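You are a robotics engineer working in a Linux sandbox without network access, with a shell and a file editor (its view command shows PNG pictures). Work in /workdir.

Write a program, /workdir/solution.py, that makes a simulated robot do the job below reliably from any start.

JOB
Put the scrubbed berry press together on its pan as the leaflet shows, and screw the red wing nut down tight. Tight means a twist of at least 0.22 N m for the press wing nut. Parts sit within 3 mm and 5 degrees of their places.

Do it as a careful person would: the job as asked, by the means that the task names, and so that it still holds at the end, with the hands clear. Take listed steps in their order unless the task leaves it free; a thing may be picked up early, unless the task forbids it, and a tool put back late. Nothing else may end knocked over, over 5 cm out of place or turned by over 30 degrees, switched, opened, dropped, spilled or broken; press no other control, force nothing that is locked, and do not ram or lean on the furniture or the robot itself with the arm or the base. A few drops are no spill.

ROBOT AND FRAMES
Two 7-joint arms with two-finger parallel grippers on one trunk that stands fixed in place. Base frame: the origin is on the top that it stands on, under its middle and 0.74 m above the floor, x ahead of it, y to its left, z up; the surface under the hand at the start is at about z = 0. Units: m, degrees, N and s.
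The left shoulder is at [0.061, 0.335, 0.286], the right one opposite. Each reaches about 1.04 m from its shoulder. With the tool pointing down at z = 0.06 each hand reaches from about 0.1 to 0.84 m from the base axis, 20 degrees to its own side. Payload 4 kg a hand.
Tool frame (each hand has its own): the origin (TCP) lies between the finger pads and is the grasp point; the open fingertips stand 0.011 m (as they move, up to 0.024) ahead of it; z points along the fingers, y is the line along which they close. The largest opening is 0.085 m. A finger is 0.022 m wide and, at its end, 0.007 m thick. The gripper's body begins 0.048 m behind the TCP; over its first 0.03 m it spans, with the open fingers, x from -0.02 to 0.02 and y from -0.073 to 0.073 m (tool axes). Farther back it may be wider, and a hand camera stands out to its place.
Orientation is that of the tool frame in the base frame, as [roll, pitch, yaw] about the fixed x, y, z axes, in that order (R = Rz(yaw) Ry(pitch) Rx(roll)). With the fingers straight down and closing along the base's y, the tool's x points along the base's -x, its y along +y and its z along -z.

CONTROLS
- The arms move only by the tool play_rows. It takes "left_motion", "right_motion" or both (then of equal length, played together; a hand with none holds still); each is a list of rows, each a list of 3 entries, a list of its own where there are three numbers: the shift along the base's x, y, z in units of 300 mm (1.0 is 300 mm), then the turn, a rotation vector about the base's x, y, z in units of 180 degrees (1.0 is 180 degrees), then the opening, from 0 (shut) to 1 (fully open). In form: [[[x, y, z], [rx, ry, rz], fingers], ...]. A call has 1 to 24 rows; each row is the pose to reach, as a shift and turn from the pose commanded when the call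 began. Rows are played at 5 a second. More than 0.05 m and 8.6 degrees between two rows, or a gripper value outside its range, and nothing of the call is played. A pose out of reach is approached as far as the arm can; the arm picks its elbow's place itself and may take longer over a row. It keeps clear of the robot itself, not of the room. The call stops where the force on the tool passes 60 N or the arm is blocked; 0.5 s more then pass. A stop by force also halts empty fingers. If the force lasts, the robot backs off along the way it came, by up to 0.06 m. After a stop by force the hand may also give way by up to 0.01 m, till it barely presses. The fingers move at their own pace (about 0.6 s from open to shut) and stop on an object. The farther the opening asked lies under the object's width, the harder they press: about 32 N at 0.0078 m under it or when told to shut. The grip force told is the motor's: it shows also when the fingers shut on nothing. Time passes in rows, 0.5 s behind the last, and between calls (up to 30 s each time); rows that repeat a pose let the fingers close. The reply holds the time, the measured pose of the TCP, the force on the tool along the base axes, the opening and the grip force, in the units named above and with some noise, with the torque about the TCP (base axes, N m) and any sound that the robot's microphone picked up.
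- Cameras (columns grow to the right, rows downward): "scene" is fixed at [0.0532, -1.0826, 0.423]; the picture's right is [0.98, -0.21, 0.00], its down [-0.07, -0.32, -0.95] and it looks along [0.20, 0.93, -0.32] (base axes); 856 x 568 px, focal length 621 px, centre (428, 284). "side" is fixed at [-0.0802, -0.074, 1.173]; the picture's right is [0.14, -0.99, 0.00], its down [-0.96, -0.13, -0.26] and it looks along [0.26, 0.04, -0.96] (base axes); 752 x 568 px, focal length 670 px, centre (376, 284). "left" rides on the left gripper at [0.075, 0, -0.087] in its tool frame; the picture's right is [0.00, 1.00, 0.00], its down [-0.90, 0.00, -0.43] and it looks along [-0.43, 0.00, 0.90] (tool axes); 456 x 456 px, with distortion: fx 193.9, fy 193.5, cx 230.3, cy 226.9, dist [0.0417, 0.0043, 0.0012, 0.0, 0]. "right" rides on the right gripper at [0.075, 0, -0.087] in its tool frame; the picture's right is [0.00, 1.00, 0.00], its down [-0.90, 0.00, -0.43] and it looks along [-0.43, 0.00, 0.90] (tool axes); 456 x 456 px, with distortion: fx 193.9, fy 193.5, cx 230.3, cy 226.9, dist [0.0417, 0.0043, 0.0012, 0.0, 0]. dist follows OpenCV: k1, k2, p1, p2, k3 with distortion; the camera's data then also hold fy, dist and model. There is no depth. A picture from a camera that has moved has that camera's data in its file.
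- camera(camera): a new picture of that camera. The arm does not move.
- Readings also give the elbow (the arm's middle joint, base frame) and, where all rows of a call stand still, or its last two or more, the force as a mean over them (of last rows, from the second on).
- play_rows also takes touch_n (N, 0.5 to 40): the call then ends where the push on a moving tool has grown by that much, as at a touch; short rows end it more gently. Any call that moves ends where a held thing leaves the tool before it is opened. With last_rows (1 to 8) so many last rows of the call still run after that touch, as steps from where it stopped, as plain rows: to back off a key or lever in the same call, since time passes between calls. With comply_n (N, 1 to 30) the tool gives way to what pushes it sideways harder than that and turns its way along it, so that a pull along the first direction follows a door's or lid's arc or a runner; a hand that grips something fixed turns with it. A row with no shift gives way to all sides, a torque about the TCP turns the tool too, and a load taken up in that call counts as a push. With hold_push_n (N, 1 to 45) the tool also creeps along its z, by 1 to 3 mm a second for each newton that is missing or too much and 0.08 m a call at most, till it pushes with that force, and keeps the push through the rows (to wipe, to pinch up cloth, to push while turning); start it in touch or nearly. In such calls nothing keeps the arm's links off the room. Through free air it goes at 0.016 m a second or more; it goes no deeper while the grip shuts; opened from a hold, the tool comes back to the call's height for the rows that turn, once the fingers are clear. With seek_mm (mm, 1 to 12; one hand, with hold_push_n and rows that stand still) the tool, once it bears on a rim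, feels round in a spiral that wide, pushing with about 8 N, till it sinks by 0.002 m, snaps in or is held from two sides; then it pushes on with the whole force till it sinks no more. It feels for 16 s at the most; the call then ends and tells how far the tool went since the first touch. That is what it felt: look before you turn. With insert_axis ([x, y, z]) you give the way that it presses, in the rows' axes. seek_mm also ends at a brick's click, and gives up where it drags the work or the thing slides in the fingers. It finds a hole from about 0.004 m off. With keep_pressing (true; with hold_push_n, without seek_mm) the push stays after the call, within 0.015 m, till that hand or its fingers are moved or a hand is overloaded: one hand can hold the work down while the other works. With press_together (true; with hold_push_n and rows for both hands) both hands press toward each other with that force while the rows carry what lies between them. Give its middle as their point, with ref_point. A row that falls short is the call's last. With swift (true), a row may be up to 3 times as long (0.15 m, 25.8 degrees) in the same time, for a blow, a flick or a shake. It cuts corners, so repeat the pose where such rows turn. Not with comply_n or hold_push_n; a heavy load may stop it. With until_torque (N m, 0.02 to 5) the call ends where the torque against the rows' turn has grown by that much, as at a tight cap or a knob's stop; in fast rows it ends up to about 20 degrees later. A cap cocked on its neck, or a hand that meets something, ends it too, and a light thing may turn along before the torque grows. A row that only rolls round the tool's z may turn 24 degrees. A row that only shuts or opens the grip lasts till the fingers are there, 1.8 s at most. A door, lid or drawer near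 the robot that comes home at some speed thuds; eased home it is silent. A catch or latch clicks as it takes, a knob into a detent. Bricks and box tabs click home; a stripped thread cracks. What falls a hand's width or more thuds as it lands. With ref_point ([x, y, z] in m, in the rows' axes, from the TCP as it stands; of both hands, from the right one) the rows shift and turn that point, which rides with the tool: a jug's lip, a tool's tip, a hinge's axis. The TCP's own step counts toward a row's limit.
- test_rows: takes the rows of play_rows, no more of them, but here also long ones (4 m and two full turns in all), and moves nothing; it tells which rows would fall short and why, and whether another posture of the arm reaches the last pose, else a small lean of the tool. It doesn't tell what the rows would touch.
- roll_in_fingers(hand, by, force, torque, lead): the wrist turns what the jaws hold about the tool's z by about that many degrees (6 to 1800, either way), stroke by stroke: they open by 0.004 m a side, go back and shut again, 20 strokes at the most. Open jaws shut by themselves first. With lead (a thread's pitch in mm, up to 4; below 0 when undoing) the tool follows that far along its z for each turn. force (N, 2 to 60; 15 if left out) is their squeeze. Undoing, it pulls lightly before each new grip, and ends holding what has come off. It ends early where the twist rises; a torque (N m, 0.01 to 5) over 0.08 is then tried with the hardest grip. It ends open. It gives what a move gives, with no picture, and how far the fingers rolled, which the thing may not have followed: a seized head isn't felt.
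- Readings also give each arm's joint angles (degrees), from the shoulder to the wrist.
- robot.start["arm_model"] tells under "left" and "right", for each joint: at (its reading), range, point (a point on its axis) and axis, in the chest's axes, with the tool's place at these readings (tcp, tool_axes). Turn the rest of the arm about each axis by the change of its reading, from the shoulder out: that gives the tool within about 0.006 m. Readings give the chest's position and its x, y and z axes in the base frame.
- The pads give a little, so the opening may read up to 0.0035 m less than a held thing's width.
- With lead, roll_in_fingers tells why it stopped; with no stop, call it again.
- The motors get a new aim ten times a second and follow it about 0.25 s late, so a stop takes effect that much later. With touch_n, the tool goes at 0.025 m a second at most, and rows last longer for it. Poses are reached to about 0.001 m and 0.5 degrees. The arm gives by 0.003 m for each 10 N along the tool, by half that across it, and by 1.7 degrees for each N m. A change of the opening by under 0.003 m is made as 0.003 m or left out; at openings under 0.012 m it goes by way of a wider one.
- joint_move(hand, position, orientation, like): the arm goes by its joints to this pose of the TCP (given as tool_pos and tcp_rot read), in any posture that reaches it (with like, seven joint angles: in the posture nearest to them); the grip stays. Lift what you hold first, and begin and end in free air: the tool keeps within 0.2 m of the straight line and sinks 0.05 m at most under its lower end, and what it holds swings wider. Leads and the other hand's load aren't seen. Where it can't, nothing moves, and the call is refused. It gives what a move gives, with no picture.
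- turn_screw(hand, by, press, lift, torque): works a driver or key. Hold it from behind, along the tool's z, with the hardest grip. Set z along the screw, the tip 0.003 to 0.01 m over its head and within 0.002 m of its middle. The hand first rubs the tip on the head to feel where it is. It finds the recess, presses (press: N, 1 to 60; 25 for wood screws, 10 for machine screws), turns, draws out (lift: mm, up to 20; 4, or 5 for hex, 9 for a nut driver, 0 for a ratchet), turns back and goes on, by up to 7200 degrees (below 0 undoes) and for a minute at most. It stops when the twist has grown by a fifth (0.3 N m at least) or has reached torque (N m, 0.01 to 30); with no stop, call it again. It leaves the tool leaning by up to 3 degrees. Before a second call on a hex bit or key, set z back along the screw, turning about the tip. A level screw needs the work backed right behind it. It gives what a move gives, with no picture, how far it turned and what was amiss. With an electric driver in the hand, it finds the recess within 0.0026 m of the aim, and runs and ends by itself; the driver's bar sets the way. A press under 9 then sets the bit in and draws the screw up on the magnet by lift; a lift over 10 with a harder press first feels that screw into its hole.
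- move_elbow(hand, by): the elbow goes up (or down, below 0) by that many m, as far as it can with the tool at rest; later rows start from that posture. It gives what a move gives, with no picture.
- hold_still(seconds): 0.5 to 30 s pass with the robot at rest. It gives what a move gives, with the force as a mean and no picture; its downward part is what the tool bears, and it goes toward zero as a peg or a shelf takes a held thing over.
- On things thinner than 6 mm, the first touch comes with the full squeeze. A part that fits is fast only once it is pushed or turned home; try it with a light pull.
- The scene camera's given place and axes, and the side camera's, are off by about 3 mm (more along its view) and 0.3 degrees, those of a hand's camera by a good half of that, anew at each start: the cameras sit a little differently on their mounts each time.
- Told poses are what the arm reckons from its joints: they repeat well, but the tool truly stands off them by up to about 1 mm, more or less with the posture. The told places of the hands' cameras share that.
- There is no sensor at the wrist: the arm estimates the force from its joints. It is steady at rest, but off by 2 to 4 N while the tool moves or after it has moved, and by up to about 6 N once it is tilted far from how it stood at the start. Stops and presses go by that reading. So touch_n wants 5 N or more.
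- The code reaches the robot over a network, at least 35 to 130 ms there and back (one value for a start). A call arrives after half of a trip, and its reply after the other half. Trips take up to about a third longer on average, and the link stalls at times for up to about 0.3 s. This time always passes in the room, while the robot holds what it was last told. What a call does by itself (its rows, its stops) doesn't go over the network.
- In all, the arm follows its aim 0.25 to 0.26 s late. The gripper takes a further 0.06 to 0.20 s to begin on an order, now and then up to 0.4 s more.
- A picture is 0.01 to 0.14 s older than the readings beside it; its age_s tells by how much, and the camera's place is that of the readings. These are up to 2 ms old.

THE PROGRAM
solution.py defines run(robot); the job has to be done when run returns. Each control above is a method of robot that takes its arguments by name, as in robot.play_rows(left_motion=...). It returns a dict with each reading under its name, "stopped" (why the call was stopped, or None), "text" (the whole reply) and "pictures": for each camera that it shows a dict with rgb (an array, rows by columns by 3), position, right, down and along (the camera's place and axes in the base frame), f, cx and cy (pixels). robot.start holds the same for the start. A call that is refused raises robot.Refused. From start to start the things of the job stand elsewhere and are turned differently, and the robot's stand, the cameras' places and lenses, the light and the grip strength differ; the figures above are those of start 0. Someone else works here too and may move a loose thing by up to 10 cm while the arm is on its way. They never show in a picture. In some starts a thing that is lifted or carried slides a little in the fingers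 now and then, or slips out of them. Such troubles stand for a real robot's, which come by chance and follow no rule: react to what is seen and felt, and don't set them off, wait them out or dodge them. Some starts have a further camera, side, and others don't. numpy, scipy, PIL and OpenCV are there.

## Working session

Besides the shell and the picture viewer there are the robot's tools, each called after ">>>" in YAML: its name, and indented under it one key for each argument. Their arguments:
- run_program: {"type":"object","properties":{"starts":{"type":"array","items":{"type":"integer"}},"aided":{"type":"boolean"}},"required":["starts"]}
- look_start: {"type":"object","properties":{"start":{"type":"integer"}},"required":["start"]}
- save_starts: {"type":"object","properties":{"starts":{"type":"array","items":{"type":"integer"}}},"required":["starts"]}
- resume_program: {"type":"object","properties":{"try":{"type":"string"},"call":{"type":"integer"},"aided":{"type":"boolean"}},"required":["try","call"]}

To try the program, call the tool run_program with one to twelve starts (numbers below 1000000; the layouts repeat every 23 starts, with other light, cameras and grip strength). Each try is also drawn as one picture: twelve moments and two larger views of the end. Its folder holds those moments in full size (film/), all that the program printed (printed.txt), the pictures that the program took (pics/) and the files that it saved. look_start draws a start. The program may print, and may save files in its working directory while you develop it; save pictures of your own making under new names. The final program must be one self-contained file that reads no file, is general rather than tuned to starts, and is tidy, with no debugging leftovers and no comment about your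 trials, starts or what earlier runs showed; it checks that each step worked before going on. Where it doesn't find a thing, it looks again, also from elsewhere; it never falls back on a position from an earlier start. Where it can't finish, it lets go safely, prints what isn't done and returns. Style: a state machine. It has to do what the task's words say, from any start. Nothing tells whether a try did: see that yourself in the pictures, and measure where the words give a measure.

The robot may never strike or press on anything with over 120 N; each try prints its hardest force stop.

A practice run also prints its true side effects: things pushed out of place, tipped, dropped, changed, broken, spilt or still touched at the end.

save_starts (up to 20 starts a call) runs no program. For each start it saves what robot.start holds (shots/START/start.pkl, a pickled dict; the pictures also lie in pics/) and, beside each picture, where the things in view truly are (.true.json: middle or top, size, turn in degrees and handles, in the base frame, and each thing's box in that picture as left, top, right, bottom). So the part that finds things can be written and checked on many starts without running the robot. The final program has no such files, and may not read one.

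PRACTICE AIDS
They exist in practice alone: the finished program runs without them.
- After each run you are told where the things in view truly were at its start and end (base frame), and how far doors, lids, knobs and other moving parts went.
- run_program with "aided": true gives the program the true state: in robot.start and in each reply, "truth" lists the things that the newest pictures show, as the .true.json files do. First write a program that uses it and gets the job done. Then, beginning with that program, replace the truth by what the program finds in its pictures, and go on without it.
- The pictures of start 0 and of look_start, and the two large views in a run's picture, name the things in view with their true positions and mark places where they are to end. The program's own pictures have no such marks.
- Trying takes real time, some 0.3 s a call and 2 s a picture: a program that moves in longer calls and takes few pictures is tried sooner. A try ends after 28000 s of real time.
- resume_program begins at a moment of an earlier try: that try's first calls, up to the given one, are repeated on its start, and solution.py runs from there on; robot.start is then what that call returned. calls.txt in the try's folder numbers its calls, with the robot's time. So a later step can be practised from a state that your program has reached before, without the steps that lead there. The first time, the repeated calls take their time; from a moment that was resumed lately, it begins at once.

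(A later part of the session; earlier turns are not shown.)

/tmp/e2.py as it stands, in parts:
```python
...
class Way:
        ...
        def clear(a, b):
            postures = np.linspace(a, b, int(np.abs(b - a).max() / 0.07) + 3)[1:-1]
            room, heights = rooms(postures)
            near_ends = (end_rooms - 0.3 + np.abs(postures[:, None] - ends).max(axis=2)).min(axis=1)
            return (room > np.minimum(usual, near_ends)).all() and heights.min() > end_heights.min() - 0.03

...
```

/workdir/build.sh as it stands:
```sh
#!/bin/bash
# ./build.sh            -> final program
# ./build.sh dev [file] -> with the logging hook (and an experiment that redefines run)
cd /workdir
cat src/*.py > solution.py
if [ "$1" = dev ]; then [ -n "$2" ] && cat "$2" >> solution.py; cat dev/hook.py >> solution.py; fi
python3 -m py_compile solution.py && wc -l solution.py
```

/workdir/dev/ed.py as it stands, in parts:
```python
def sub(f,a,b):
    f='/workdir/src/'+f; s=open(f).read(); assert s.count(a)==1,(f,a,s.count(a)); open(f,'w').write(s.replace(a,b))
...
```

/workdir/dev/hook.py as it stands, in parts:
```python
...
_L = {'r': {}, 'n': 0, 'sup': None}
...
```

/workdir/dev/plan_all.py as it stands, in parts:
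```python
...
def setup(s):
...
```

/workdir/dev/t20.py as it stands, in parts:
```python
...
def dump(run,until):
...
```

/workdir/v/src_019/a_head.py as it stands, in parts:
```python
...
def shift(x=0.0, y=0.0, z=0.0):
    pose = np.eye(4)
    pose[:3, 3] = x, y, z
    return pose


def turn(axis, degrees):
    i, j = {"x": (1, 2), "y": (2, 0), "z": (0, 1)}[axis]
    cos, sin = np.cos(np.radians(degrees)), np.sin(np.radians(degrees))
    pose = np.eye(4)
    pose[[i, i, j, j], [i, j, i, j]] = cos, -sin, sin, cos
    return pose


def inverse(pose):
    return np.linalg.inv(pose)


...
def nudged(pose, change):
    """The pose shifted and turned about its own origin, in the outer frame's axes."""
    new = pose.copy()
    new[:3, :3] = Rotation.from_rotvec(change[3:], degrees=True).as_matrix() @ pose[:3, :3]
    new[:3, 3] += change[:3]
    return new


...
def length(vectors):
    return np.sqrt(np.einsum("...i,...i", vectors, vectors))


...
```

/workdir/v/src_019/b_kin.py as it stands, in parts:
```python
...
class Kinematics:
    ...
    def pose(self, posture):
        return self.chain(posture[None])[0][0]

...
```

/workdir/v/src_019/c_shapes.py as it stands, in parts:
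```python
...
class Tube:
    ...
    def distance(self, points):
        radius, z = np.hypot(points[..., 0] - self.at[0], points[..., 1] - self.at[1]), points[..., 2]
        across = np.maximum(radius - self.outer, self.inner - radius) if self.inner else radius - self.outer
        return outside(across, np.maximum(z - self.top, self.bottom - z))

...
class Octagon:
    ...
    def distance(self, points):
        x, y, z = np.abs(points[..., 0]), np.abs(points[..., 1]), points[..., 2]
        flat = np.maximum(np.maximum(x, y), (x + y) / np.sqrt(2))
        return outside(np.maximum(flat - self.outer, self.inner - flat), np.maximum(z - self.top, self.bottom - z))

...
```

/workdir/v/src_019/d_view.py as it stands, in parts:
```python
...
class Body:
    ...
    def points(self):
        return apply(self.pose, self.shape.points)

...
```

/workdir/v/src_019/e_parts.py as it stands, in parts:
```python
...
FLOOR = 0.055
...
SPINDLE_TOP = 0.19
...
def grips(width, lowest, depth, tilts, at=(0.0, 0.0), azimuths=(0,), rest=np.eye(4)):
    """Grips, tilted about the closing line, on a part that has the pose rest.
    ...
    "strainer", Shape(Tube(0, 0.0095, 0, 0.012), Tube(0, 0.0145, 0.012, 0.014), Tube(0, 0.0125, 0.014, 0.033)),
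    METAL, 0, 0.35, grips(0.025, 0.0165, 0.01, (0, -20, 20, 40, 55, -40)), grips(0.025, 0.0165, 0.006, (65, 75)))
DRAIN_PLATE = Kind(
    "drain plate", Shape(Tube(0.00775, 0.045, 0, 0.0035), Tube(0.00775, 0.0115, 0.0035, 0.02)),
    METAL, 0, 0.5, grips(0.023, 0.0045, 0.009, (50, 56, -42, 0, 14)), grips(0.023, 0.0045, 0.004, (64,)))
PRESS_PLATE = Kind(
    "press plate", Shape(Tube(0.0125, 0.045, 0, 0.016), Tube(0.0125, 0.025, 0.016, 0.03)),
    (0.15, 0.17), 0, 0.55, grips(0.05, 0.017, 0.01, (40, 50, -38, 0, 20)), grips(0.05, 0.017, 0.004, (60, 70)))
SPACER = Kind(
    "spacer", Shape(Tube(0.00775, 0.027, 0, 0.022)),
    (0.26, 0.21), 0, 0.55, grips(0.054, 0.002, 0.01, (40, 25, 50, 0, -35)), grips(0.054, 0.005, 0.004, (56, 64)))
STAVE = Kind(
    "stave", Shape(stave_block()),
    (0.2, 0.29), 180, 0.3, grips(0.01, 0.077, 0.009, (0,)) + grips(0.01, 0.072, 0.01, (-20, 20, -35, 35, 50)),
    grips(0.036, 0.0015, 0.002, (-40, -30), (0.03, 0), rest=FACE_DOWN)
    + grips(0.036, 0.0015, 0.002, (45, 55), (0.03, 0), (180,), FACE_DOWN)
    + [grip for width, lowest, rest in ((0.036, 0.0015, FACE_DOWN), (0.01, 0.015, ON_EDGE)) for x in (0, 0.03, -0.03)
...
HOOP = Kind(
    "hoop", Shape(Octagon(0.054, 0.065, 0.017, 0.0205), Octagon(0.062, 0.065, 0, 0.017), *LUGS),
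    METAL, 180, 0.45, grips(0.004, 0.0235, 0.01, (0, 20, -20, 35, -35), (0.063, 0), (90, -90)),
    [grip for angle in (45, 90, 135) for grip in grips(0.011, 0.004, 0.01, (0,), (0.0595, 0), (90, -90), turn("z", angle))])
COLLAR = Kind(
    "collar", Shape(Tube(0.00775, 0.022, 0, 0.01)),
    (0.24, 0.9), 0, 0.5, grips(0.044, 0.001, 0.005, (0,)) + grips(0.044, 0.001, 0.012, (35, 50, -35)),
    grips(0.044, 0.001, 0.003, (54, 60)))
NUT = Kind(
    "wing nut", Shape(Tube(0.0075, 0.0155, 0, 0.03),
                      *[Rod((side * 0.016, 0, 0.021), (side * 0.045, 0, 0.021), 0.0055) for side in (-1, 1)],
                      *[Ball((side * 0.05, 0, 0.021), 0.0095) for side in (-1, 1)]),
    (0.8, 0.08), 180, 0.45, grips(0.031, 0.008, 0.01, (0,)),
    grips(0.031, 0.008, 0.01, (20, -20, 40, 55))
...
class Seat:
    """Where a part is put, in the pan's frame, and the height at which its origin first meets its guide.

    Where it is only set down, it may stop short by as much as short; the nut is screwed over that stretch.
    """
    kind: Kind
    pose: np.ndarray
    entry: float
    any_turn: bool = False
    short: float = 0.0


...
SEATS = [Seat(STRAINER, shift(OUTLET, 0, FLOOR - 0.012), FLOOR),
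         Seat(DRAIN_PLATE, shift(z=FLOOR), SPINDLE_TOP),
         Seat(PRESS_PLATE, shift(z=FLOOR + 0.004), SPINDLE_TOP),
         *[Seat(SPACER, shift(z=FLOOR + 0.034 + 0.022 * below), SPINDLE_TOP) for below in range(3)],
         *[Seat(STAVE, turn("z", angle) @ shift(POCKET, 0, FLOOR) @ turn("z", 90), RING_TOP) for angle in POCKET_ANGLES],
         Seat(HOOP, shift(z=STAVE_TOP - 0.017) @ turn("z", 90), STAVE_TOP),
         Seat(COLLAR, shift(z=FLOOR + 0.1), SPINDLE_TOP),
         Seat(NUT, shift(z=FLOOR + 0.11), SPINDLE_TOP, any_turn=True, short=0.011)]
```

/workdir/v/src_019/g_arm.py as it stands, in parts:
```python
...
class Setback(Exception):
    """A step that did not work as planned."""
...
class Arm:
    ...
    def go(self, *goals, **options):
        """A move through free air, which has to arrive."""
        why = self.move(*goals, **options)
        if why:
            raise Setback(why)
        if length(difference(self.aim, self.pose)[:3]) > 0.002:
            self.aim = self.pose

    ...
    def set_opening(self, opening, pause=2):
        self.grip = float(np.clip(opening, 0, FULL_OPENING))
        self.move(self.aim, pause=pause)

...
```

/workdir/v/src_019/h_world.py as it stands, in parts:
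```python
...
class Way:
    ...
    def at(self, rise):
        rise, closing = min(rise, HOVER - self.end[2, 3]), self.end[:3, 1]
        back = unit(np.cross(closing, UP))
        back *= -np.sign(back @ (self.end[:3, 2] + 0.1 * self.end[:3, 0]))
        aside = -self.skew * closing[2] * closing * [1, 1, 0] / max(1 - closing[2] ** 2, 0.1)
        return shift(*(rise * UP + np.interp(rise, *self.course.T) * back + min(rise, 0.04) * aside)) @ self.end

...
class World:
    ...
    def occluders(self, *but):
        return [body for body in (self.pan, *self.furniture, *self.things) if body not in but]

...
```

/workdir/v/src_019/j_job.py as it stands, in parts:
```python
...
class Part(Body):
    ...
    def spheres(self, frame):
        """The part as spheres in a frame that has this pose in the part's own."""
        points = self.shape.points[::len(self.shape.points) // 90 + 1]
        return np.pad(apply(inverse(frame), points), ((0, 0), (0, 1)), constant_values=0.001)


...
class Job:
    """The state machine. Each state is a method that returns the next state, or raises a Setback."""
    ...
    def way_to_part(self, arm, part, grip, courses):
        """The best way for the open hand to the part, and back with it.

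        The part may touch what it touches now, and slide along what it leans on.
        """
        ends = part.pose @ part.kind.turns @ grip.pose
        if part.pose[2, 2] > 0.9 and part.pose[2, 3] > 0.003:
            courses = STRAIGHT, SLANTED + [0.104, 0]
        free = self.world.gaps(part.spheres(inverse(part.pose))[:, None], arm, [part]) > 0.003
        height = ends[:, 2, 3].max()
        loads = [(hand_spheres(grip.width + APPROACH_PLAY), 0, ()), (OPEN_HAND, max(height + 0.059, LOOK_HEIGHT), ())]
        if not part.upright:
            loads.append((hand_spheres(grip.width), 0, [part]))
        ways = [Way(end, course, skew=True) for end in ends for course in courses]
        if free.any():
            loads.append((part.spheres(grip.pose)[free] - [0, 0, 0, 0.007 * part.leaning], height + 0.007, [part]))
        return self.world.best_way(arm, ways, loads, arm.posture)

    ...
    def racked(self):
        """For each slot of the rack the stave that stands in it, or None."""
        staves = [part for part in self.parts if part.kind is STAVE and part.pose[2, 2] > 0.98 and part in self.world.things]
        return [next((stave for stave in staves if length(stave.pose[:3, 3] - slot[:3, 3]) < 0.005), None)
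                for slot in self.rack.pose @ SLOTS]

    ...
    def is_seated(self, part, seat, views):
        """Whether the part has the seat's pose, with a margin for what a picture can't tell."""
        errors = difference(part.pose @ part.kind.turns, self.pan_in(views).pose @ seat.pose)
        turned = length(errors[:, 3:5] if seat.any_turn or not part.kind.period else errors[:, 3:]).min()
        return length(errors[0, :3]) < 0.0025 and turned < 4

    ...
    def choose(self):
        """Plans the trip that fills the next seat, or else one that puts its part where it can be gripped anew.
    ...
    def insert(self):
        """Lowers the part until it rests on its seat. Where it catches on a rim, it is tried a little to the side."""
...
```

```bash
cd /workdir/dev; (timeout 560 python3 plan_all.py 0 1 2 3 4 5 6 7 8 9 10 11 > /tmp/pa1.txt 2>&1 &) ; timeout 560 python3 plan_all.py 12 13 14 15 16 17 18 19 20 21 22 > /tmp/pa2.txt 2>&1; sleep 15; cat /tmp/pa1.txt /tmp/pa2.txt | sed -e 's/sta:0\.[0-9][lr]0 //g'
```

```text
0 str:0.7l0 dra:1.0l0 pre:1.2l1s spa:0.6l0 spa:0.9l1 spa:0.8r0 hoo:1.1r0 col:1.1l0  32
1 str:0.8l1 dra:1.1l0 pre:1.0r0 spa:0.6r0 spa:0.6r0 spa:0.9r0s sta:1.0r0 hoo:0.8r2 col:0.6r1  31
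2 str:1.4r1s dra:1.1r0 pre:0.9r0 spa:0.5r0 spa:0.6r0 spa:0.6r0 sta:0.8r1 sta:0.6r1 sta:0.6r2 sta:0.7l1 sta:0.8l1 sta:0.7l3 hoo:0.9l0 col:0.7l1  33
3 str:0.8r0 dra:1.2r3[ASIDE] dra:1.0r0 pre:0.8r0 spa:0.6r0 spa:0.6r0 spa:0.8r1 sta:0.6r1 sta:0.6r1 sta:0.6r1 sta:0.6r1 sta:0.6r1 sta:0.6r1 hoo:1.0l2 col:0.6l0  41
4 str:0.8r1 dra:1.1r0 pre:0.8r0 spa:0.5r0 spa:0.6r0 spa:0.8r0s sta:0.6r2 sta:0.6r2 sta:0.8r1 sta:0.6r2 sta:0.6l1 sta:0.6l1 hoo:1.4l0 col:0.8l0  33
5 str:0.7r0 dra:1.2r0 pre:0.8r0 spa:0.6r0 spa:0.7r0 spa:1.2r3s sta:0.7r1 sta:0.6r1 sta:0.5r1 sta:0.6l1 sta:0.7l1 hoo:1.0l4 col:0.5l0  32
6 str:1.0l0 dra:1.0l2 pre:0.9l0 spa:0.7l0 spa:0.8l0 spa:1.3r1 sta:0.7r1 sta:0.7r1 sta:0.7r1 sta:1.2r3 hoo:1.1l0 col:0.6l1  32
7 str:0.7l0 dra:1.5r0 pre:0.9r0 spa:0.5r0 spa:0.6r0 spa:0.6r0 [no grip on the stave] hoo:1.1l2 col:0.7l1  31
8 str:0.6l0 dra:1.5l3s[ASIDE] dra:1.1l0 pre:0.9l0 spa:0.7l0 spa:0.9l0s spa:0.7r0 sta:0.6r2 sta:1.0r1 sta:1.1r1 hoo:1.0l0 col:0.6l1  37
9 str:1.0l2s dra:1.0l0 pre:0.9l0 spa:0.6l1 spa:0.8r0 spa:0.7r0 hoo:1.0l0 col:0.8r0  32
10 str:0.8l1 dra:1.4l2 pre:1.0r0 spa:0.6r0 spa:0.7r0 spa:0.8r0 hoo:1.1l0 col:0.8r0  31
12 str:0.7l0 dra:1.0l0 pre:0.9l0 spa:0.6l0 spa:0.7r0 spa:1.2r1s [no grip on the stave] hoo:1.1l2 col:0.7r0  32
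13 str:0.7r1 dra:1.4r0s pre:0.7r0 spa:0.5r0 spa:0.6r0 spa:0.6r1 sta:0.5r2 sta:0.7r1 sta:0.6r1 sta:0.7r2 sta:0.7r2 hoo:1.3r2s col:0.7r0  32
14 str:0.8r0 dra:1.2r0 pre:0.8r0 spa:0.6r0 spa:0.6r0 spa:0.9l3 sta:0.7l1 sta:0.7r2 sta:0.8r1 sta:0.8r1 hoo:1.0l0 col:1.0l1s  30
15 str:0.6r0 dra:1.1r4[ASIDE] dra:0.9r0 pre:1.0r0 spa:0.5r0 spa:0.6r0 spa:0.8r0 sta:0.7r1 hoo:1.2l4 col:0.6l1  41
16 str:1.1l1s dra:1.0l0 pre:1.0l0 spa:0.6l0 spa:0.7l0 spa:1.0l3 sta:0.7l1 sta:0.7l1 sta:0.8l1 hoo:1.0r2s col:0.6r1  33
17 str:0.7r0 dra:1.3r0s pre:0.9r0 spa:0.5r0 spa:0.6r0 spa:0.6r0 sta:0.8r1 sta:0.6r1 sta:0.6l1 sta:0.8l1 sta:0.8l3 hoo:0.8l0 col:0.6l1  33
18 str:1.0l0s dra:1.4r4s[ASIDE] dra:1.3r2 pre:0.9r0 spa:0.6r0 spa:0.6r0 spa:0.7r0 sta:0.6r1 sta:0.6r1 sta:0.6r1 hoo:0.9l0 col:0.7r0  39
19 str:0.7r0 dra:1.0r0 pre:0.9r0 spa:0.5r0 spa:0.6r0 spa:0.8r1 sta:0.7r2 sta:0.9r1 sta:0.6r1 sta:0.8l1 sta:0.9l1 sta:1.0l1 sta:1.2l1 sta:1.3l3 hoo:1.0l0 col:0.6l1  30
20 str:0.9r1 dra:1.0r0 pre:0.9r0 spa:0.6r0 spa:0.5r0 spa:0.7r0 sta:0.6r2 sta:0.5r2 sta:0.6r2 sta:0.7l1 sta:0.8l1 sta:0.7l3 hoo:0.9l0 col:0.6l1  36
21 str:1.1r1s dra:1.0r0 pre:0.9r0 spa:0.6r0 spa:0.8r0 spa:0.9r1 sta:0.7r1 sta:0.6r1 sta:1.1l0 sta:0.8l3 hoo:0.8l0 col:0.6l1  33
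22 str:0.8l0 dra:1.5l0 pre:0.9l0 spa:0.6l0 spa:0.7l0 spa:0.8r0 hoo:1.0l0 col:0.6l1  32
```

```bash
cd /workdir; python3 - <<'E'
import sys; sys.path.insert(0,'dev')
from ed import *
sub('j_job.py','''        The part may touch what it touches now, and slide along what it leans on.
''','''        The part may touch what it touches now, and a stave may slide along what it stands at or leans on.
''')
sub('j_job.py','''            loads.append((part.spheres(grip.pose)[free] - [0, 0, 0, 0.007 * part.leaning], height + 0.007, [part]))
''','''            slack = 0.007 if part.leaning or part in self.racked() else 0.001 * min(self.setbacks, 5)
            loads.append((part.spheres(grip.pose)[free] - [0, 0, 0, slack], height + 0.007, [part]))
''')
sub('e_parts.py','METAL, 0, 0.35, grips(0.025','METAL, 0, 0.3, grips(0.025')
sub('e_parts.py','''         Seat(DRAIN_PLATE, shift(z=FLOOR), SPINDLE_TOP),
         Seat(PRESS_PLATE, shift(z=FLOOR + 0.004), SPINDLE_TOP),
         *[Seat(SPACER, shift(z=FLOOR + 0.034 + 0.022 * below), SPINDLE_TOP) for below in range(3)],
''','''         Seat(DRAIN_PLATE, shift(z=FLOOR), SPINDLE_TOP, short=0.003),
         Seat(PRESS_PLATE, shift(z=FLOOR + 0.004), SPINDLE_TOP, short=0.003),
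         *[Seat(SPACER, shift(z=FLOOR + 0.034 + 0.022 * below), SPINDLE_TOP, short=0.003) for below in range(3)],
''')
sub('e_parts.py','''Seat(COLLAR, shift(z=FLOOR + 0.1), SPINDLE_TOP),''','''Seat(COLLAR, shift(z=FLOOR + 0.1), SPINDLE_TOP, short=0.003),''')
sub('e_parts.py','''    Where it is only set down, it may stop short by as much as short; the nut is screwed over that stretch.
''','''    A part that sinks the rest of the way by itself may be let go as much as short above; the nut is screwed that far.
''')
sub('j_job.py','length(errors[0, :3]) < 0.0025 and','length(errors[0, :3]) < 0.0022 and')
E
cd dev; python3 plan_all.py 7 & python3 plan_all.py 12; wait
```

```text
12 str:0.7l0 dra:1.0l0 pre:0.9l0 spa:0.6l0 spa:0.7r0 spa:1.2r1s sta:0.6r0 sta:0.6r0 sta:0.6r0 sta:0.6r0 sta:0.6r0 sta:0.7r0 sta:0.7r0 sta:0.7r0 hoo:1.1l2 col:0.7r0  32
7 str:0.7l0 dra:1.5r0 pre:0.9r0 spa:0.5r0 spa:0.6r0 spa:0.6r0 sta:0.6r0 sta:0.7r0 sta:0.7r0 sta:0.6r0 sta:0.6r0 sta:0.6r0 sta:0.8r0 sta:0.7r0 hoo:1.1l2 col:0.7l1  32
```

```bash
cd /workdir/dev; cat > t32.py <<'E'
"""random moves of parts: is there still a plan?"""
from plan_all import *
rng=np.random.default_rng(int(sys.argv[1]))
for s in map(int,sys.argv[3:]):
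    j=setup(s); w=j.world; line=f'{s} '
    nut=Part(NUT.shape,shift(0.4,-0.9,0),NUT); j.parts.append(nut); w.things.append(nut)
    small=[p.pose[:3,3].copy() for p in j.parts if p.kind not in(STAVE,HOOP,NUT)]
    for n in (0,1,2,3,14,15,16):
        k=SEATS[n].kind
        for seat in SEATS[:n]:
            if not any(p.seat is seat for p in j.parts):
                p=next(p for p in j.parts if p.kind is seat.kind and not p.seat); p.seat=seat; p.pose=w.pan.pose@seat.pose
        part=next(p for p in j.parts if p.kind is k and not p.seat); home=part.pose.copy()
        rest=[p for p in j.parts if p.kind is k and not p.seat and p is not part]
        for p in rest: j.parts.remove(p)
        for rep in range(int(sys.argv[2])):
            for _ in range(500):
                c=home[:3,3] if k is HOOP else small[rng.integers(len(small))]
                a=rng.uniform(0,360); part.pose=shift(*c)@turn('z',a)@shift(rng.uniform(0.03,0.1))@turn('z',rng.uniform(0,360))
                cl=min(o.distance(part.points).min() for o in w.occluders(part))
                flat=length(part.points[:,:2]-w.pan.pose[:2,3]).min()-0.115
                wall=(w.pan.pose[:2,3]+w.CORNER-part.points[:,:2]).min()
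                if min(cl,flat,wall)>0.012 and part.pose[0,3]>0.03 and part.pose[1,3]>w.pan.pose[1,3]-0.55 and (min(cl,flat,wall)<0.05 or rng.random()<0.1): break
            j.setbacks=0; j.mishaps.clear()
            try:
                j.choose(); t=j.task; line+='.' if t.seat in SEATS else 'a'
            except Setback as e:
                line+=f'[{k.name} {part.pose[:2,3].round(3)} pan {w.pan.pose[1,3]:.3f} cl {cl*1e3:.0f} flat {flat*1e3:.0f} wall {wall*1e3:.0f}]'
                pickle.dump((s,n,part.pose),open('/workdir/v/nogrip.pkl','ab'))
        part.pose=home; j.parts+=rest; line+=' '
    print(line,flush=True)
E
rm -f ../v/nogrip.pkl; (timeout 570 python3 t32.py 1 3 0 1 2 3 4 5 6 7 8 9 10 11 > /tmp/pa1.txt 2>&1 &) ; timeout 570 python3 t32.py 2 3 12 13 14 15 16 17 18 19 20 21 22 > /tmp/pa2.txt 2>&1; cat /tmp/pa1.txt /tmp/pa2.txt
```

```text
0 ... ..a ... ... ... ... aaa 
1 ... ... ... ... ... ... .a. 
2 ... ... ... ... ... ... ..a 
3 ... ... ... ... ... ... ..a 
4 ... ... ... ... ... ... ... 
5 ... ... ... ... ... ... ... 
6 ... ... ... ... ... ... aa. 
7 ... ... ... ... ... ... ... 
8 ... ... ... ... ... ... ... 
9 ... ... ... ... ... ... a.a 
10 ... ... ... ... ... ... ..a 
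12 ... ... ... ... ... ... a.. 
13 ... ... ... ... ... ... ... 
14 ... ... ... ... ... ... a.a 
15 .a. ..a ... ... ... ... .aa 
16 ... ... ... ... ... ... .a. 
17 ... ... ... ... ... ... ..a 
18 ... a.a ... ... ... ... [wing nut [ 0.147 -0.002] pan -0.024 cl 40 flat 36 wall 537]a[wing nut [ 0.102 -0.015] pan -0.024 cl 35 flat 80 wall 548] 
19 ... ... ... ... ... ... a.a 
20 ... ... ... ... ... ... ..a 
21 ... ... ... ... ... ... ..a 
22 ... ... ... ... ... ... aa. 
```

```bash
cd /workdir; cat dev/x5.py; cat dev/slips.py; cd dev; python3 slips.py '01[3689]_*' 2>&1 | tail -40
```

```text
# ---- experiment: staves only, with dropped ones
_rng = None
_drops = []
Job.open_seats = property(lambda s: [seat for seat in SEATS[6:14] if not any(p.seat is seat for p in s.parts)])
_grasp = Job.grasp
def grasp(self):
    global _rng
    task, arm = self.task, self.task.arm
    if _rng is None:
        _rng = np.random.default_rng(int(abs(self.readings.robot.start['left_tool_pos'][0] * 1e4)))
        _drops.extend(sorted(_rng.choice(7, 3, replace=False).tolist()))
    done = 8 - sum(r is not None for r in self.racked())
    if not (task.part in self.racked() and _drops and done >= _drops[0]):
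        return _grasp(self)
    _drops.pop(0)
    arm.set_opening(0)
    task.hold = inverse(task.part.pose) @ arm.pose
    self.world.things.remove(task.part)
    h = _rng.choice([0.03, 0.04, 0.06, 0.1])
    start = arm.pose
    arm.go(shift(z=0.025) @ start, stride=0.01)
    off = _rng.normal(size=6) * [0.002, 0.002, 0, 2, 2, 1]
    arm.go(nudged(shift(z=h) @ start, off), stride=0.02)
    print('@%d DROP' % _L['n'], h, np.round(off * [1e3, 1e3, 1, 1, 1, 1], 1).tolist(), 'racked', 8 - done)
    arm.grip = 0.02
    arm.go(shift(z=0.01) @ arm.aim, pause=2)
    raise Setback('dropped on purpose')
Job.grasp = grasp
"""natural slips: what, from which height, how it landed"""
import sys,pickle,glob,subprocess,numpy as np
runs=[f.split('/')[1] for p in sys.argv[1:] for f in subprocess.run(f'grep -l "left the tool" runs/{p}/printed.txt',shell=True,capture_output=True,text=True).stdout.split()]
for run in runs:
    ev=[]; pre=None
    with open(f'runs/{run}/log.pkl','rb') as f:
        i=-1
        while True:
            try: n,kw,r=pickle.load(f)
            except Exception: break
            i+=1
            if not isinstance(r,dict): continue
            if 'left the tool' in (r.get('stopped') or ''):
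                h=kw.get('hand') or ('left' if 'left_motion' in kw else 'right'); p=np.array(r[h+'_tool_pos'])
                ev.append(dict(i=i,n=n,p=p,z0=last[h+'_tool_pos'][2],rot=r[h+'_tcp_rot'],w=last[h+'_gripper_width'],seen={}))
            if 'left_tool_pos' in r: last=r
            for e in ev:
                if n=='camera' and i<e['i']+14:
                    for t in r.get('truth') or ():
                        if np.hypot(*(np.array(t['centre'][:2])-e['p'][:2]))<0.13 and (t['tilt']>3 or np.hypot(*(np.array(t['centre'][:2])-e['p'][:2]))<0.03): e['seen'][t['name'][-8:],tuple(t['centre'])]=t['tilt']
    for e in ev: print(run,e['i'],e['n'],'w',e['w'],'z',e['z0'],e['p'],np.round(e['rot'][:2]),list(e['seen'].items())[-3:])
```

```bash
cd /workdir; python3 dev/slips.py '01[34569]_*' '018_*' 2>&1 | cut -c1-230 | tail -40
```

```text
013_start0 149 play_rows w 0.0536 z 0.0249 [ 0.4696 -0.2412  0.0651] [-180.  -40.] [(('er block', (0.468, -0.235, 0.011)), 0)]
013_start0 521 play_rows w 0.0435 z 0.2204 [ 0.3087 -0.1329  0.2383] [-177.    0.] []
013_start13 127 play_rows w 0.0524 z 0.0246 [ 0.5367 -0.189   0.0651] [180. -40.] [(('er block', (0.53, -0.192, 0.011)), 0)]
013_start4 506 play_rows w 0.0022 z 0.2364 [0.3117 0.1703 0.2385] [-178.    0.] [(('ak stave', (0.359, 0.252, 0.07)), 90), (('ak stave', (0.256, 0.174, 0.103)), 4), (('ket hoop', (0.31, 0.177, 0.161)), 5)]
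015_start5 8 play_rows w 0.034 z 0.1996 [0.3147 0.0746 0.1995] [-180.    0.] []
015_start5 12 play_rows w 0.0344 z 0.1995 [0.315  0.0748 0.1993] [-180.    0.] []
015_start5 14 play_rows w 0.034 z 0.1993 [0.3147 0.0748 0.1994] [-180.   -0.] []
015_start5 16 play_rows w 0.034 z 0.1996 [0.315  0.0747 0.1998] [-180.   -0.] []
015_start5 20 play_rows w 0.0348 z 0.1999 [0.3155 0.0746 0.1993] [-180.   -0.] []
015_start5 22 play_rows w 0.0344 z 0.1995 [0.3157 0.0744 0.1997] [-180.   -0.] [(('er block', (0.314, 0.074, 0.122)), 0), (('t collar', (0.316, 0.076, 0.16)), 0), (('wing nut', (0.315, 0.075, 0.181)), 0)]
015_start5 25 play_rows w 0.0359 z 0.2 [0.3154 0.0747 0.2003] [-180.   -0.] [(('er block', (0.314, 0.074, 0.122)), 0), (('t collar', (0.316, 0.076, 0.16)), 0), (('wing nut', (0.315, 0.075, 0.181)), 0)]
015_start5 30 play_rows w 0.0366 z 0.2002 [0.3157 0.0746 0.1999] [-180.   -0.] [(('er block', (0.314, 0.074, 0.122)), 0), (('t collar', (0.316, 0.076, 0.16)), 0), (('wing nut', (0.315, 0.075, 0.181)), 0)]
016_start0 158 play_rows w 0.0531 z 0.0249 [ 0.4669 -0.2309  0.0626] [-180.  -25.] [(('er block', (0.467, -0.238, 0.011)), 0)]
016_start0 280 play_rows w 0.0099 z 0.1079 [0.2337 0.0692 0.1478] [180.  -0.] [(('ak stave', (0.259, 0.023, 0.024)), 106)]
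016_start0 337 play_rows w 0.0099 z 0.1018 [0.5003 0.241  0.1363] [-180.    0.] [(('ak stave', (0.5, 0.235, 0.048)), 0)]
016_start0 1198 play_rows w 0.0099 z 0.1105 [0.4607 0.0792 0.1188] [-180.   -0.] [(('ak stave', (0.422, 0.117, 0.005)), 90)]
016_start0 1553 play_rows w 0.0099 z 0.111 [0.4619 0.0019 0.1189] [180.  -0.] [(('ak stave', (0.422, 0.039, 0.005)), 90), (('ak stave', (0.422, 0.117, 0.005)), 90)]
016_start1 472 play_rows w 0.0436 z 0.066 [ 0.5793 -0.3568  0.197 ] [-180.  -35.] [(('t collar', (0.585, -0.35, 0.005)), 0)]
016_start1 520 play_rows w 0.0304 z 0.0316 [ 0.4198 -0.6307  0.0716] [180.   0.] []
016_start13 76 play_rows w 0.0236 z 0.0684 [ 0.1872 -0.0621  0.1979] [180. -50.] [(('in plate', (0.167, -0.054, 0.01)), 0)]
016_start13 278 play_rows w 0.01 z 0.108 [0.2561 0.2649 0.1437] [-180.   -0.] [(('ak stave', (0.257, 0.265, 0.054)), 0)]
019_start19 76 play_rows w 0.0144 z 0.069 [ 0.1007 -0.1179  0.07  ] [180. -50.] [(('in plate', (0.09, -0.121, 0.01)), 0)]
019_start19 180 play_rows w 0.0524 z 0.0246 [ 0.6267 -0.1505  0.0649] [-180.  -40.] [(('er block', (0.627, -0.144, 0.011)), 0)]
019_start23 106 play_rows w 0.0496 z 0.0796 [ 0.1936 -0.5559  0.2162] [180. -50.] [(('ss plate', (0.192, -0.565, 0.015)), 0)]
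019_start23 163 play_rows w 0.0528 z 0.0645 [ 0.4378 -0.3108  0.187 ] [180. -40.] [(('er block', (0.416, -0.316, 0.011)), 0)]
019_start23 553 play_rows w 0.0304 z 0.0716 [ 0.497  -0.3972  0.181 ] [180.   0.] []
019_start28 488 play_rows w 0.0304 z 0.0323 [ 0.5097 -0.3093  0.0721] [-180.    0.] []
019_start30 109 play_rows w 0.0483 z 0.0799 [ 0.2012 -0.4126  0.2516] [-180.  -40.] [(('ss plate', (0.196, -0.431, 0.015)), 0)]
018_start15 104 play_rows w 0.0227 z 0.0686 [ 0.5777 -0.4376  0.3106] [-180.  -50.] [(('in plate', (0.588, -0.43, 0.01)), 0)]
018_start15 268 play_rows w 0.0099 z 0.1078 [0.2461 0.1797 0.1471] [-180.   -0.] [(('ak stave', (0.246, 0.181, 0.054)), 0)]
018_start15 539 play_rows w 0.0435 z 0.0656 [ 0.3578 -0.229   0.2926] [-180.  -35.] [(('t collar', (0.363, -0.229, 0.005)), 0)]
```

```bash
cd /workdir; cat > dev/x6.py <<'E'


# ---- experiment: the strainer is dropped until it topples
_rng = None
_n = [0]
Job.open_seats = property(lambda s: [seat for seat in SEATS[:1] if not any(p.seat is seat for p in s.parts)])
_grasp = Job.grasp
def grasp(self):
    global _rng
    task, arm = self.task, self.task.arm
    if _rng is None:
        _rng = np.random.default_rng(int(abs(self.readings.robot.start['left_tool_pos'][0] * 1e4)))
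    if not task.part.upright or _n[0] >= 4:
        _n[0] = 9
        return _grasp(self)
    _n[0] += 1
    arm.set_opening(0)
    task.hold = inverse(task.part.pose) @ arm.pose
    self.world.things.remove(task.part)
    h = _rng.choice([0.02, 0.03, 0.05, 0.08]) + 0.015 * _n[0]
    start = arm.pose
    off = _rng.normal(size=6) * [0.002, 0.002, 0, 4, 4, 1]
    arm.go(nudged(task.way.at(h), off), stride=0.02)
    print('@%d DROP' % _L['n'], round(h, 3), np.round(off * [1e3, 1e3, 1, 1, 1, 1], 1).tolist())
    arm.grip = 0.035
    arm.go(shift(z=0.02) @ arm.aim, pause=2)
    self.setbacks = 0
    raise Setback('dropped on purpose')
Job.grasp = grasp
_search0 = Job.search
def search(self):
    try:
        return _search0(self)
    finally:
        print('likeliest truth', [(t['centre'], t['tilt'], t['yaw']) for t in _L['r'].get('truth') or () if 'strainer' in t['name']])
        if self.setbacks > 2: self.setbacks = 99
Job.search = search
E
./build.sh dev dev/x6.py
```

```text
2072 solution.py
```

>>> run_program:
  starts: [0,3,5,8,11,14,17,20]
  aided: true

```text
start 0: the program ran to its end; ended at 255 s after 126 calls; force stops 0; side effects: none; picture: runs/020_start0/film.png
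truly, at the start (base frame, m): outlet strainer middle [0.116, -0.115, 0.018], turned -11.0 degrees; drain plate middle [0.23, -0.389, 0.01], turned -20.0 degrees; wooden press plate middle [0.192, -0.564, 0.015], turned 39.0 degrees; spacer block middle [0.468, -0.235, 0.011], turned -9.0 degrees; spacer block middle [0.437, -0.318, 0.011], turned -116.0 degrees; spacer block middle [0.349, -0.556, 0.011], turned -2.0 degrees; thrust collar middle [0.143, -0.203, 0.005], turned 23.0 degrees; oak stave middle [0.197, 0.141, 0.054], turned -98.0 degrees; oak stave middle [0.243, 0.135, 0.054], turned -98.0 degrees; oak stave middle [0.288, 0.128, 0.054], turned -98.0 degrees; oak stave middle [0.334, 0.122, 0.054], turned -98.0 degrees; oak stave middle [0.188, 0.076, 0.054], turned -98.0 degrees; oak stave middle [0.234, 0.069, 0.054], turned -98.0 degrees; oak stave middle [0.279, 0.063, 0.054], turned -98.0 degrees; oak stave middle [0.325, 0.057, 0.054], turned -98.0 degrees; basket hoop middle [0.286, 0.307, 0.022], turned -79.0 degrees
truly, at the end (base frame, m): outlet strainer middle [0.096, -0.201, 0.014], turned 157.0 degrees; drain plate middle [0.23, -0.389, 0.01], turned -20.0 degrees; wooden press plate middle [0.192, -0.564, 0.015], turned 39.0 degrees; spacer block middle [0.468, -0.235, 0.011], turned -9.0 degrees; spacer block middle [0.437, -0.318, 0.011], turned -116.0 degrees; spacer block middle [0.349, -0.556, 0.011], turned -2.0 degrees; thrust collar middle [0.143, -0.203, 0.005], turned 23.0 degrees; oak stave middle [0.197, 0.141, 0.054], turned -98.0 degrees; oak stave middle [0.243, 0.135, 0.054], turned -98.0 degrees; oak stave middle [0.288, 0.128, 0.054], turned -98.0 degrees; oak stave middle [0.334, 0.122, 0.054], turned -98.0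 degrees; oak stave middle [0.188, 0.076, 0.054], turned -98.0 degrees; oak stave middle [0.234, 0.069, 0.054], turned -98.0 degrees; oak stave middle [0.279, 0.063, 0.054], turned -98.0 degrees; oak stave middle [0.325, 0.057, 0.054], turned -98.0 degrees; basket hoop middle [0.286, 0.307, 0.022], turned -79.0 degrees

start 3: the program ran to its end; ended at 242 s after 116 calls; force stops 0; side effects: none; picture: runs/020_start3/film.png
truly, at the start (base frame, m): outlet strainer middle [0.439, -0.308, 0.018], turned 55.0 degrees; drain plate middle [0.152, -0.012, 0.01], turned 16.0 degrees; wooden press plate middle [0.274, -0.279, 0.015], turned 176.0 degrees; spacer block middle [0.447, -0.162, 0.011], turned -21.0 degrees; spacer block middle [0.104, -0.127, 0.011], turned 95.0 degrees; spacer block middle [0.345, -0.518, 0.011], turned -53.0 degrees; thrust collar middle [0.194, -0.165, 0.005], turned 70.0 degrees; oak stave middle [0.327, 0.184, 0.054], turned -76.0 degrees; oak stave middle [0.372, 0.195, 0.054], turned -76.0 degrees; oak stave middle [0.417, 0.205, 0.054], turned -76.0 degrees; oak stave middle [0.461, 0.216, 0.054], turned -76.0 degrees; oak stave middle [0.343, 0.12, 0.054], turned -76.0 degrees; oak stave middle [0.387, 0.13, 0.054], turned -76.0 degrees; oak stave middle [0.432, 0.141, 0.054], turned -76.0 degrees; oak stave middle [0.477, 0.152, 0.054], turned -76.0 degrees; basket hoop middle [0.31, 0.385, 0.022], turned -127.0 degrees
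truly, at the end (base frame, m): outlet strainer middle [0.452, -0.316, 0.014], turned 58.0 degrees; drain plate middle [0.152, -0.012, 0.01], turned 16.0 degrees; wooden press plate middle [0.274, -0.279, 0.015], turned 176.0 degrees; spacer block middle [0.447, -0.162, 0.011], turned -21.0 degrees; spacer block middle [0.104, -0.127, 0.011], turned 95.0 degrees; spacer block middle [0.345, -0.518, 0.011], turned -53.0 degrees; thrust collar middle [0.194, -0.165, 0.005], turned 70.0 degrees; oak stave middle [0.327, 0.184, 0.054], turned -76.0 degrees; oak stave middle [0.372, 0.195, 0.054], turned -76.0 degrees; oak stave middle [0.417, 0.205, 0.054], turned -76.0 degrees; oak stave middle [0.461, 0.216, 0.054], turned -76.0 degrees; oak stave middle [0.343, 0.12, 0.054], turned -76.0 degrees; oak stave middle [0.387, 0.13, 0.054], turned -76.0 degrees; oak stave middle [0.432, 0.141, 0.054], turned -76.0 degrees; oak stave middle [0.477, 0.152, 0.054], turned -76.0 degrees; basket hoop middle [0.31, 0.385, 0.022], turned -127.0 degrees

start 5: the program ran to its end; ended at 255 s after 125 calls; force stops 0; side effects: none; picture: runs/020_start5/film.png
truly, at the start (base frame, m): outlet strainer middle [0.477, 0.059, 0.018], turned 63.0 degrees; drain plate middle [0.06, -0.195, 0.01], turned 84.0 degrees; wooden press plate middle [0.369, -0.35, 0.015], turned 43.0 degrees; spacer block middle [0.333, -0.186, 0.011], turned -112.0 degrees; spacer block middle [0.189, 0.001, 0.011], turned -167.0 degrees; spacer block middle [0.229, -0.1, 0.011], turned -179.0 degrees; thrust collar middle [0.418, -0.112, 0.005], turned 163.0 degrees; oak stave middle [0.334, 0.313, 0.054], turned -92.0 degrees; oak stave middle [0.38, 0.312, 0.054], turned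 -92.0 degrees; oak stave middle [0.426, 0.31, 0.054], turned -92.0 degrees; oak stave middle [0.472, 0.309, 0.054], turned -92.0 degrees; oak stave middle [0.332, 0.247, 0.054], turned -92.0 degrees; oak stave middle [0.378, 0.246, 0.054], turned -92.0 degrees; oak stave middle [0.424, 0.244, 0.054], turned -92.0 degrees; oak stave middle [0.47, 0.243, 0.054], turned -92.0 degrees; basket hoop middle [0.207, 0.549, 0.022], turned 119.0 degrees
truly, at the end (base frame, m): outlet strainer middle [0.47, 0.038, 0.014], turned -16.0 degrees; drain plate middle [0.06, -0.195, 0.01], turned 84.0 degrees; wooden press plate middle [0.369, -0.35, 0.015], turned 43.0 degrees; spacer block middle [0.333, -0.186, 0.011], turned -112.0 degrees; spacer block middle [0.189, 0.001, 0.011], turned -167.0 degrees; spacer block middle [0.229, -0.1, 0.011], turned -179.0 degrees; thrust collar middle [0.418, -0.112, 0.005], turned 163.0 degrees; oak stave middle [0.334, 0.313, 0.054], turned -92.0 degrees; oak stave middle [0.38, 0.312, 0.054], turned -92.0 degrees; oak stave middle [0.426, 0.31, 0.054], turned -92.0 degrees; oak stave middle [0.472, 0.309, 0.054], turned -92.0 degrees; oak stave middle [0.332, 0.247, 0.054], turned -92.0 degrees; oak stave middle [0.378, 0.246, 0.054], turned -92.0 degrees; oak stave middle [0.424, 0.244, 0.054], turned -92.0 degrees; oak stave middle [0.47, 0.243, 0.054], turned -92.0 degrees; basket hoop middle [0.207, 0.549, 0.022], turned 119.0 degrees

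start 8: the program ran to its end; ended at 166 s after 68 calls; force stops 0; side effects: none; picture: runs/020_start8/film.png
truly, at the start (base frame, m): outlet strainer middle [0.201, -0.152, 0.018], turned 162.0 degrees; drain plate middle [0.162, -0.048, 0.01], turned 39.0 degrees; wooden press plate middle [0.352, -0.438, 0.015], turned 174.0 degrees; spacer block middle [0.47, -0.109, 0.011], turned 51.0 degrees; spacer block middle [0.521, -0.234, 0.011], turned 150.0 degrees; spacer block middle [0.428, 0.069, 0.011], turned 55.0 degrees; thrust collar middle [0.409, -0.286, 0.005], turned 8.0 degrees; oak stave middle [0.135, 0.254, 0.054], turned -89.0 degrees; oak stave middle [0.181, 0.255, 0.054], turned -89.0 degrees; oak stave middle [0.227, 0.256, 0.054], turned -89.0 degrees; oak stave middle [0.273, 0.257, 0.054], turned -89.0 degrees; oak stave middle [0.136, 0.188, 0.054], turned -89.0 degrees; oak stave middle [0.182, 0.189, 0.054], turned -89.0 degrees; oak stave middle [0.228, 0.19, 0.054], turned -89.0 degrees; oak stave middle [0.274, 0.191, 0.054], turned -89.0 degrees; basket hoop middle [0.434, 0.348, 0.022], turned -116.0 degrees
truly, at the end (base frame, m): outlet strainer middle [0.201, -0.152, 0.018], turned 162.0 degrees; drain plate middle [0.162, -0.048, 0.01], turned 39.0 degrees; wooden press plate middle [0.352, -0.438, 0.015], turned 174.0 degrees; spacer block middle [0.47, -0.109, 0.011], turned 51.0 degrees; spacer block middle [0.521, -0.234, 0.011], turned 150.0 degrees; spacer block middle [0.428, 0.069, 0.011], turned 55.0 degrees; thrust collar middle [0.409, -0.286, 0.005], turned 8.0 degrees; oak stave middle [0.135, 0.254, 0.054], turned -89.0 degrees; oak stave middle [0.181, 0.255, 0.054], turned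 -89.0 degrees; oak stave middle [0.227, 0.256, 0.054], turned -89.0 degrees; oak stave middle [0.273, 0.257, 0.054], turned -89.0 degrees; oak stave middle [0.136, 0.188, 0.054], turned -89.0 degrees; oak stave middle [0.182, 0.189, 0.054], turned -89.0 degrees; oak stave middle [0.228, 0.19, 0.054], turned -89.0 degrees; oak stave middle [0.274, 0.191, 0.054], turned -89.0 degrees; basket hoop middle [0.434, 0.348, 0.022], turned -116.0 degrees

start 11: the program ran to its end; ended at 323 s after 131 calls; force stops 0; side effects: none; picture: runs/020_start11/film.png
truly, at the start (base frame, m): outlet strainer middle [0.449, -0.141, 0.018], turned -162.0 degrees; drain plate middle [0.18, -0.311, 0.01], turned 178.0 degrees; wooden press plate middle [0.409, -0.538, 0.015], turned -115.0 degrees; spacer block middle [0.105, -0.068, 0.011], turned -144.0 degrees; spacer block middle [0.215, -0.505, 0.011], turned 44.0 degrees; spacer block middle [0.316, -0.398, 0.011], turned -44.0 degrees; thrust collar middle [0.321, -0.249, 0.005], turned 5.0 degrees; oak stave middle [0.139, 0.095, 0.054], turned -75.0 degrees; oak stave middle [0.183, 0.107, 0.054], turned -75.0 degrees; oak stave middle [0.228, 0.119, 0.054], turned -75.0 degrees; oak stave middle [0.272, 0.131, 0.054], turned -75.0 degrees; oak stave middle [0.156, 0.031, 0.054], turned -75.0 degrees; oak stave middle [0.201, 0.044, 0.054], turned -75.0 degrees; oak stave middle [0.245, 0.056, 0.054], turned -75.0 degrees; oak stave middle [0.29, 0.068, 0.054], turned -75.0 degrees; basket hoop middle [0.358, 0.266, 0.022], turned 96.0 degrees
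truly, at the end (base frame, m): outlet strainer middle [0.428, -0.175, 0.014], turned 146.0 degrees; drain plate middle [0.18, -0.311, 0.01], turned 178.0 degrees; wooden press plate middle [0.409, -0.538, 0.015], turned -115.0 degrees; spacer block middle [0.105, -0.068, 0.011], turned -144.0 degrees; spacer block middle [0.215, -0.505, 0.011], turned 44.0 degrees; spacer block middle [0.316, -0.398, 0.011], turned -44.0 degrees; thrust collar middle [0.321, -0.249, 0.005], turned 5.0 degrees; oak stave middle [0.139, 0.095, 0.054], turned -75.0 degrees; oak stave middle [0.183, 0.107, 0.054], turned -75.0 degrees; oak stave middle [0.228, 0.119, 0.054], turned -75.0 degrees; oak stave middle [0.272, 0.131, 0.054], turned -75.0 degrees; oak stave middle [0.156, 0.031, 0.054], turned -75.0 degrees; oak stave middle [0.201, 0.044, 0.054], turned -75.0 degrees; oak stave middle [0.245, 0.056, 0.054], turned -75.0 degrees; oak stave middle [0.29, 0.068, 0.054], turned -75.0 degrees; basket hoop middle [0.358, 0.266, 0.022], turned 96.0 degrees

start 14: the program ran to its end; ended at 313 s after 137 calls; force stops 0; side effects: none; picture: runs/020_start14/film.png
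truly, at the start (base frame, m): outlet strainer middle [0.395, -0.217, 0.018], turned 74.0 degrees; drain plate middle [0.188, -0.225, 0.01], turned 135.0 degrees; wooden press plate middle [0.27, -0.452, 0.015], turned 104.0 degrees; spacer block middle [0.414, -0.289, 0.011], turned 3.0 degrees; spacer block middle [0.572, -0.279, 0.011], turned 18.0 degrees; spacer block middle [0.124, -0.078, 0.011], turned -95.0 degrees; thrust collar middle [0.374, -0.478, 0.005], turned 164.0 degrees; oak stave middle [0.106, 0.237, 0.054], turned -88.0 degrees; oak stave middle [0.152, 0.239, 0.054], turned -88.0 degrees; oak stave middle [0.198, 0.241, 0.054], turned -88.0 degrees; oak stave middle [0.244, 0.242, 0.054], turned -88.0 degrees; oak stave middle [0.109, 0.171, 0.054], turned -88.0 degrees; oak stave middle [0.155, 0.173, 0.054], turned -88.0 degrees; oak stave middle [0.201, 0.175, 0.054], turned -88.0 degrees; oak stave middle [0.247, 0.177, 0.054], turned -88.0 degrees; basket hoop middle [0.388, 0.412, 0.022], turned -146.0 degrees
truly, at the end (base frame, m): outlet strainer middle [0.343, -0.309, 0.014], turned -16.0 degrees; drain plate middle [0.188, -0.225, 0.01], turned 135.0 degrees; wooden press plate middle [0.27, -0.452, 0.015], turned 104.0 degrees; spacer block middle [0.414, -0.289, 0.011], turned 3.0 degrees; spacer block middle [0.572, -0.279, 0.011], turned 18.0 degrees; spacer block middle [0.124, -0.078, 0.011], turned -95.0 degrees; thrust collar middle [0.374, -0.478, 0.005], turned 164.0 degrees; oak stave middle [0.106, 0.237, 0.054], turned -88.0 degrees; oak stave middle [0.152, 0.239, 0.054], turned -88.0 degrees; oak stave middle [0.198, 0.241, 0.054], turned -88.0 degrees; oak stave middle [0.244, 0.242, 0.054], turned -88.0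 degrees; oak stave middle [0.109, 0.171, 0.054], turned -88.0 degrees; oak stave middle [0.155, 0.173, 0.054], turned -88.0 degrees; oak stave middle [0.201, 0.175, 0.054], turned -88.0 degrees; oak stave middle [0.247, 0.177, 0.054], turned -88.0 degrees; basket hoop middle [0.388, 0.412, 0.022], turned -146.0 degrees

start 17: the program ran to its end; ended at 269 s after 124 calls; force stops 0; side effects: none; picture: runs/020_start17/film.png
truly, at the start (base frame, m): outlet strainer middle [0.144, 0.12, 0.018], turned 149.0 degrees; drain plate middle [0.127, -0.001, 0.01], turned 16.0 degrees; wooden press plate middle [0.136, -0.209, 0.015], turned 61.0 degrees; spacer block middle [0.277, -0.006, 0.011], turned -7.0 degrees; spacer block middle [0.419, -0.002, 0.011], turned -92.0 degrees; spacer block middle [0.281, -0.112, 0.011], turned 170.0 degrees; thrust collar middle [0.398, -0.181, 0.005], turned -76.0 degrees; oak stave middle [0.298, 0.409, 0.054], turned -82.0 degrees; oak stave middle [0.344, 0.415, 0.054], turned -82.0 degrees; oak stave middle [0.389, 0.422, 0.054], turned -82.0 degrees; oak stave middle [0.435, 0.428, 0.054], turned -82.0 degrees; oak stave middle [0.307, 0.344, 0.054], turned -82.0 degrees; oak stave middle [0.353, 0.35, 0.054], turned -82.0 degrees; oak stave middle [0.398, 0.356, 0.054], turned -82.0 degrees; oak stave middle [0.444, 0.362, 0.054], turned -82.0 degrees; basket hoop middle [0.327, 0.584, 0.022], turned -179.0 degrees
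truly, at the end (base frame, m): outlet strainer middle [0.155, 0.142, 0.014], turned 153.0 degrees; drain plate middle [0.127, -0.001, 0.01], turned 16.0 degrees; wooden press plate middle [0.136, -0.209, 0.015], turned 61.0 degrees; spacer block middle [0.277, -0.006, 0.011], turned -7.0 degrees; spacer block middle [0.419, -0.002, 0.011], turned -92.0 degrees; spacer block middle [0.281, -0.112, 0.011], turned 170.0 degrees; thrust collar middle [0.398, -0.181, 0.005], turned -76.0 degrees; oak stave middle [0.298, 0.409, 0.054], turned -82.0 degrees; oak stave middle [0.344, 0.415, 0.054], turned -82.0 degrees; oak stave middle [0.389, 0.422, 0.054], turned -82.0 degrees; oak stave middle [0.435, 0.428, 0.054], turned -82.0 degrees; oak stave middle [0.307, 0.344, 0.054], turned -82.0 degrees; oak stave middle [0.353, 0.35, 0.054], turned -82.0 degrees; oak stave middle [0.398, 0.356, 0.054], turned -82.0 degrees; oak stave middle [0.444, 0.362, 0.054], turned -82.0 degrees; basket hoop middle [0.327, 0.584, 0.022], turned -179.0 degrees

start 20: the program ran to its end; ended at 273 s after 126 calls; force stops 0; side effects: none; picture: runs/020_start20/film.png
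truly, at the start (base frame, m): outlet strainer middle [0.256, -0.198, 0.018], turned 45.0 degrees; drain plate middle [0.149, -0.038, 0.01], turned -16.0 degrees; wooden press plate middle [0.162, -0.182, 0.015], turned -162.0 degrees; spacer block middle [0.28, -0.032, 0.011], turned 119.0 degrees; spacer block middle [0.427, -0.004, 0.011], turned 65.0 degrees; spacer block middle [0.387, -0.215, 0.011], turned 126.0 degrees; thrust collar middle [0.53, -0.123, 0.005], turned 131.0 degrees; oak stave middle [0.272, 0.402, 0.054], turned -94.0 degrees; oak stave middle [0.317, 0.399, 0.054], turned -94.0 degrees; oak stave middle [0.363, 0.396, 0.054], turned -94.0 degrees; oak stave middle [0.409, 0.392, 0.054], turned -94.0 degrees; oak stave middle [0.267, 0.336, 0.054], turned -94.0 degrees; oak stave middle [0.313, 0.333, 0.054], turned -94.0 degrees; oak stave middle [0.359, 0.33, 0.054], turned -94.0 degrees; oak stave middle [0.405, 0.327, 0.054], turned -94.0 degrees; basket hoop middle [0.418, 0.62, 0.022], turned -35.0 degrees
truly, at the end (base frame, m): outlet strainer middle [0.285, -0.105, 0.014], turned -37.0 degrees; drain plate middle [0.149, -0.038, 0.01], turned -16.0 degrees; wooden press plate middle [0.162, -0.182, 0.015], turned -162.0 degrees; spacer block middle [0.28, -0.032, 0.011], turned 119.0 degrees; spacer block middle [0.427, -0.004, 0.011], turned 65.0 degrees; spacer block middle [0.387, -0.215, 0.011], turned 126.0 degrees; thrust collar middle [0.53, -0.123, 0.005], turned 131.0 degrees; oak stave middle [0.272, 0.402, 0.054], turned -94.0 degrees; oak stave middle [0.317, 0.399, 0.054], turned -94.0 degrees; oak stave middle [0.363, 0.396, 0.054], turned -94.0 degrees; oak stave middle [0.409, 0.392, 0.054], turned -94.0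 degrees; oak stave middle [0.267, 0.336, 0.054], turned -94.0 degrees; oak stave middle [0.313, 0.333, 0.054], turned -94.0 degrees; oak stave middle [0.359, 0.33, 0.054], turned -94.0 degrees; oak stave middle [0.405, 0.327, 0.054], turned -94.0 degrees; basket hoop middle [0.418, 0.62, 0.022], turned -35.0 degrees
```

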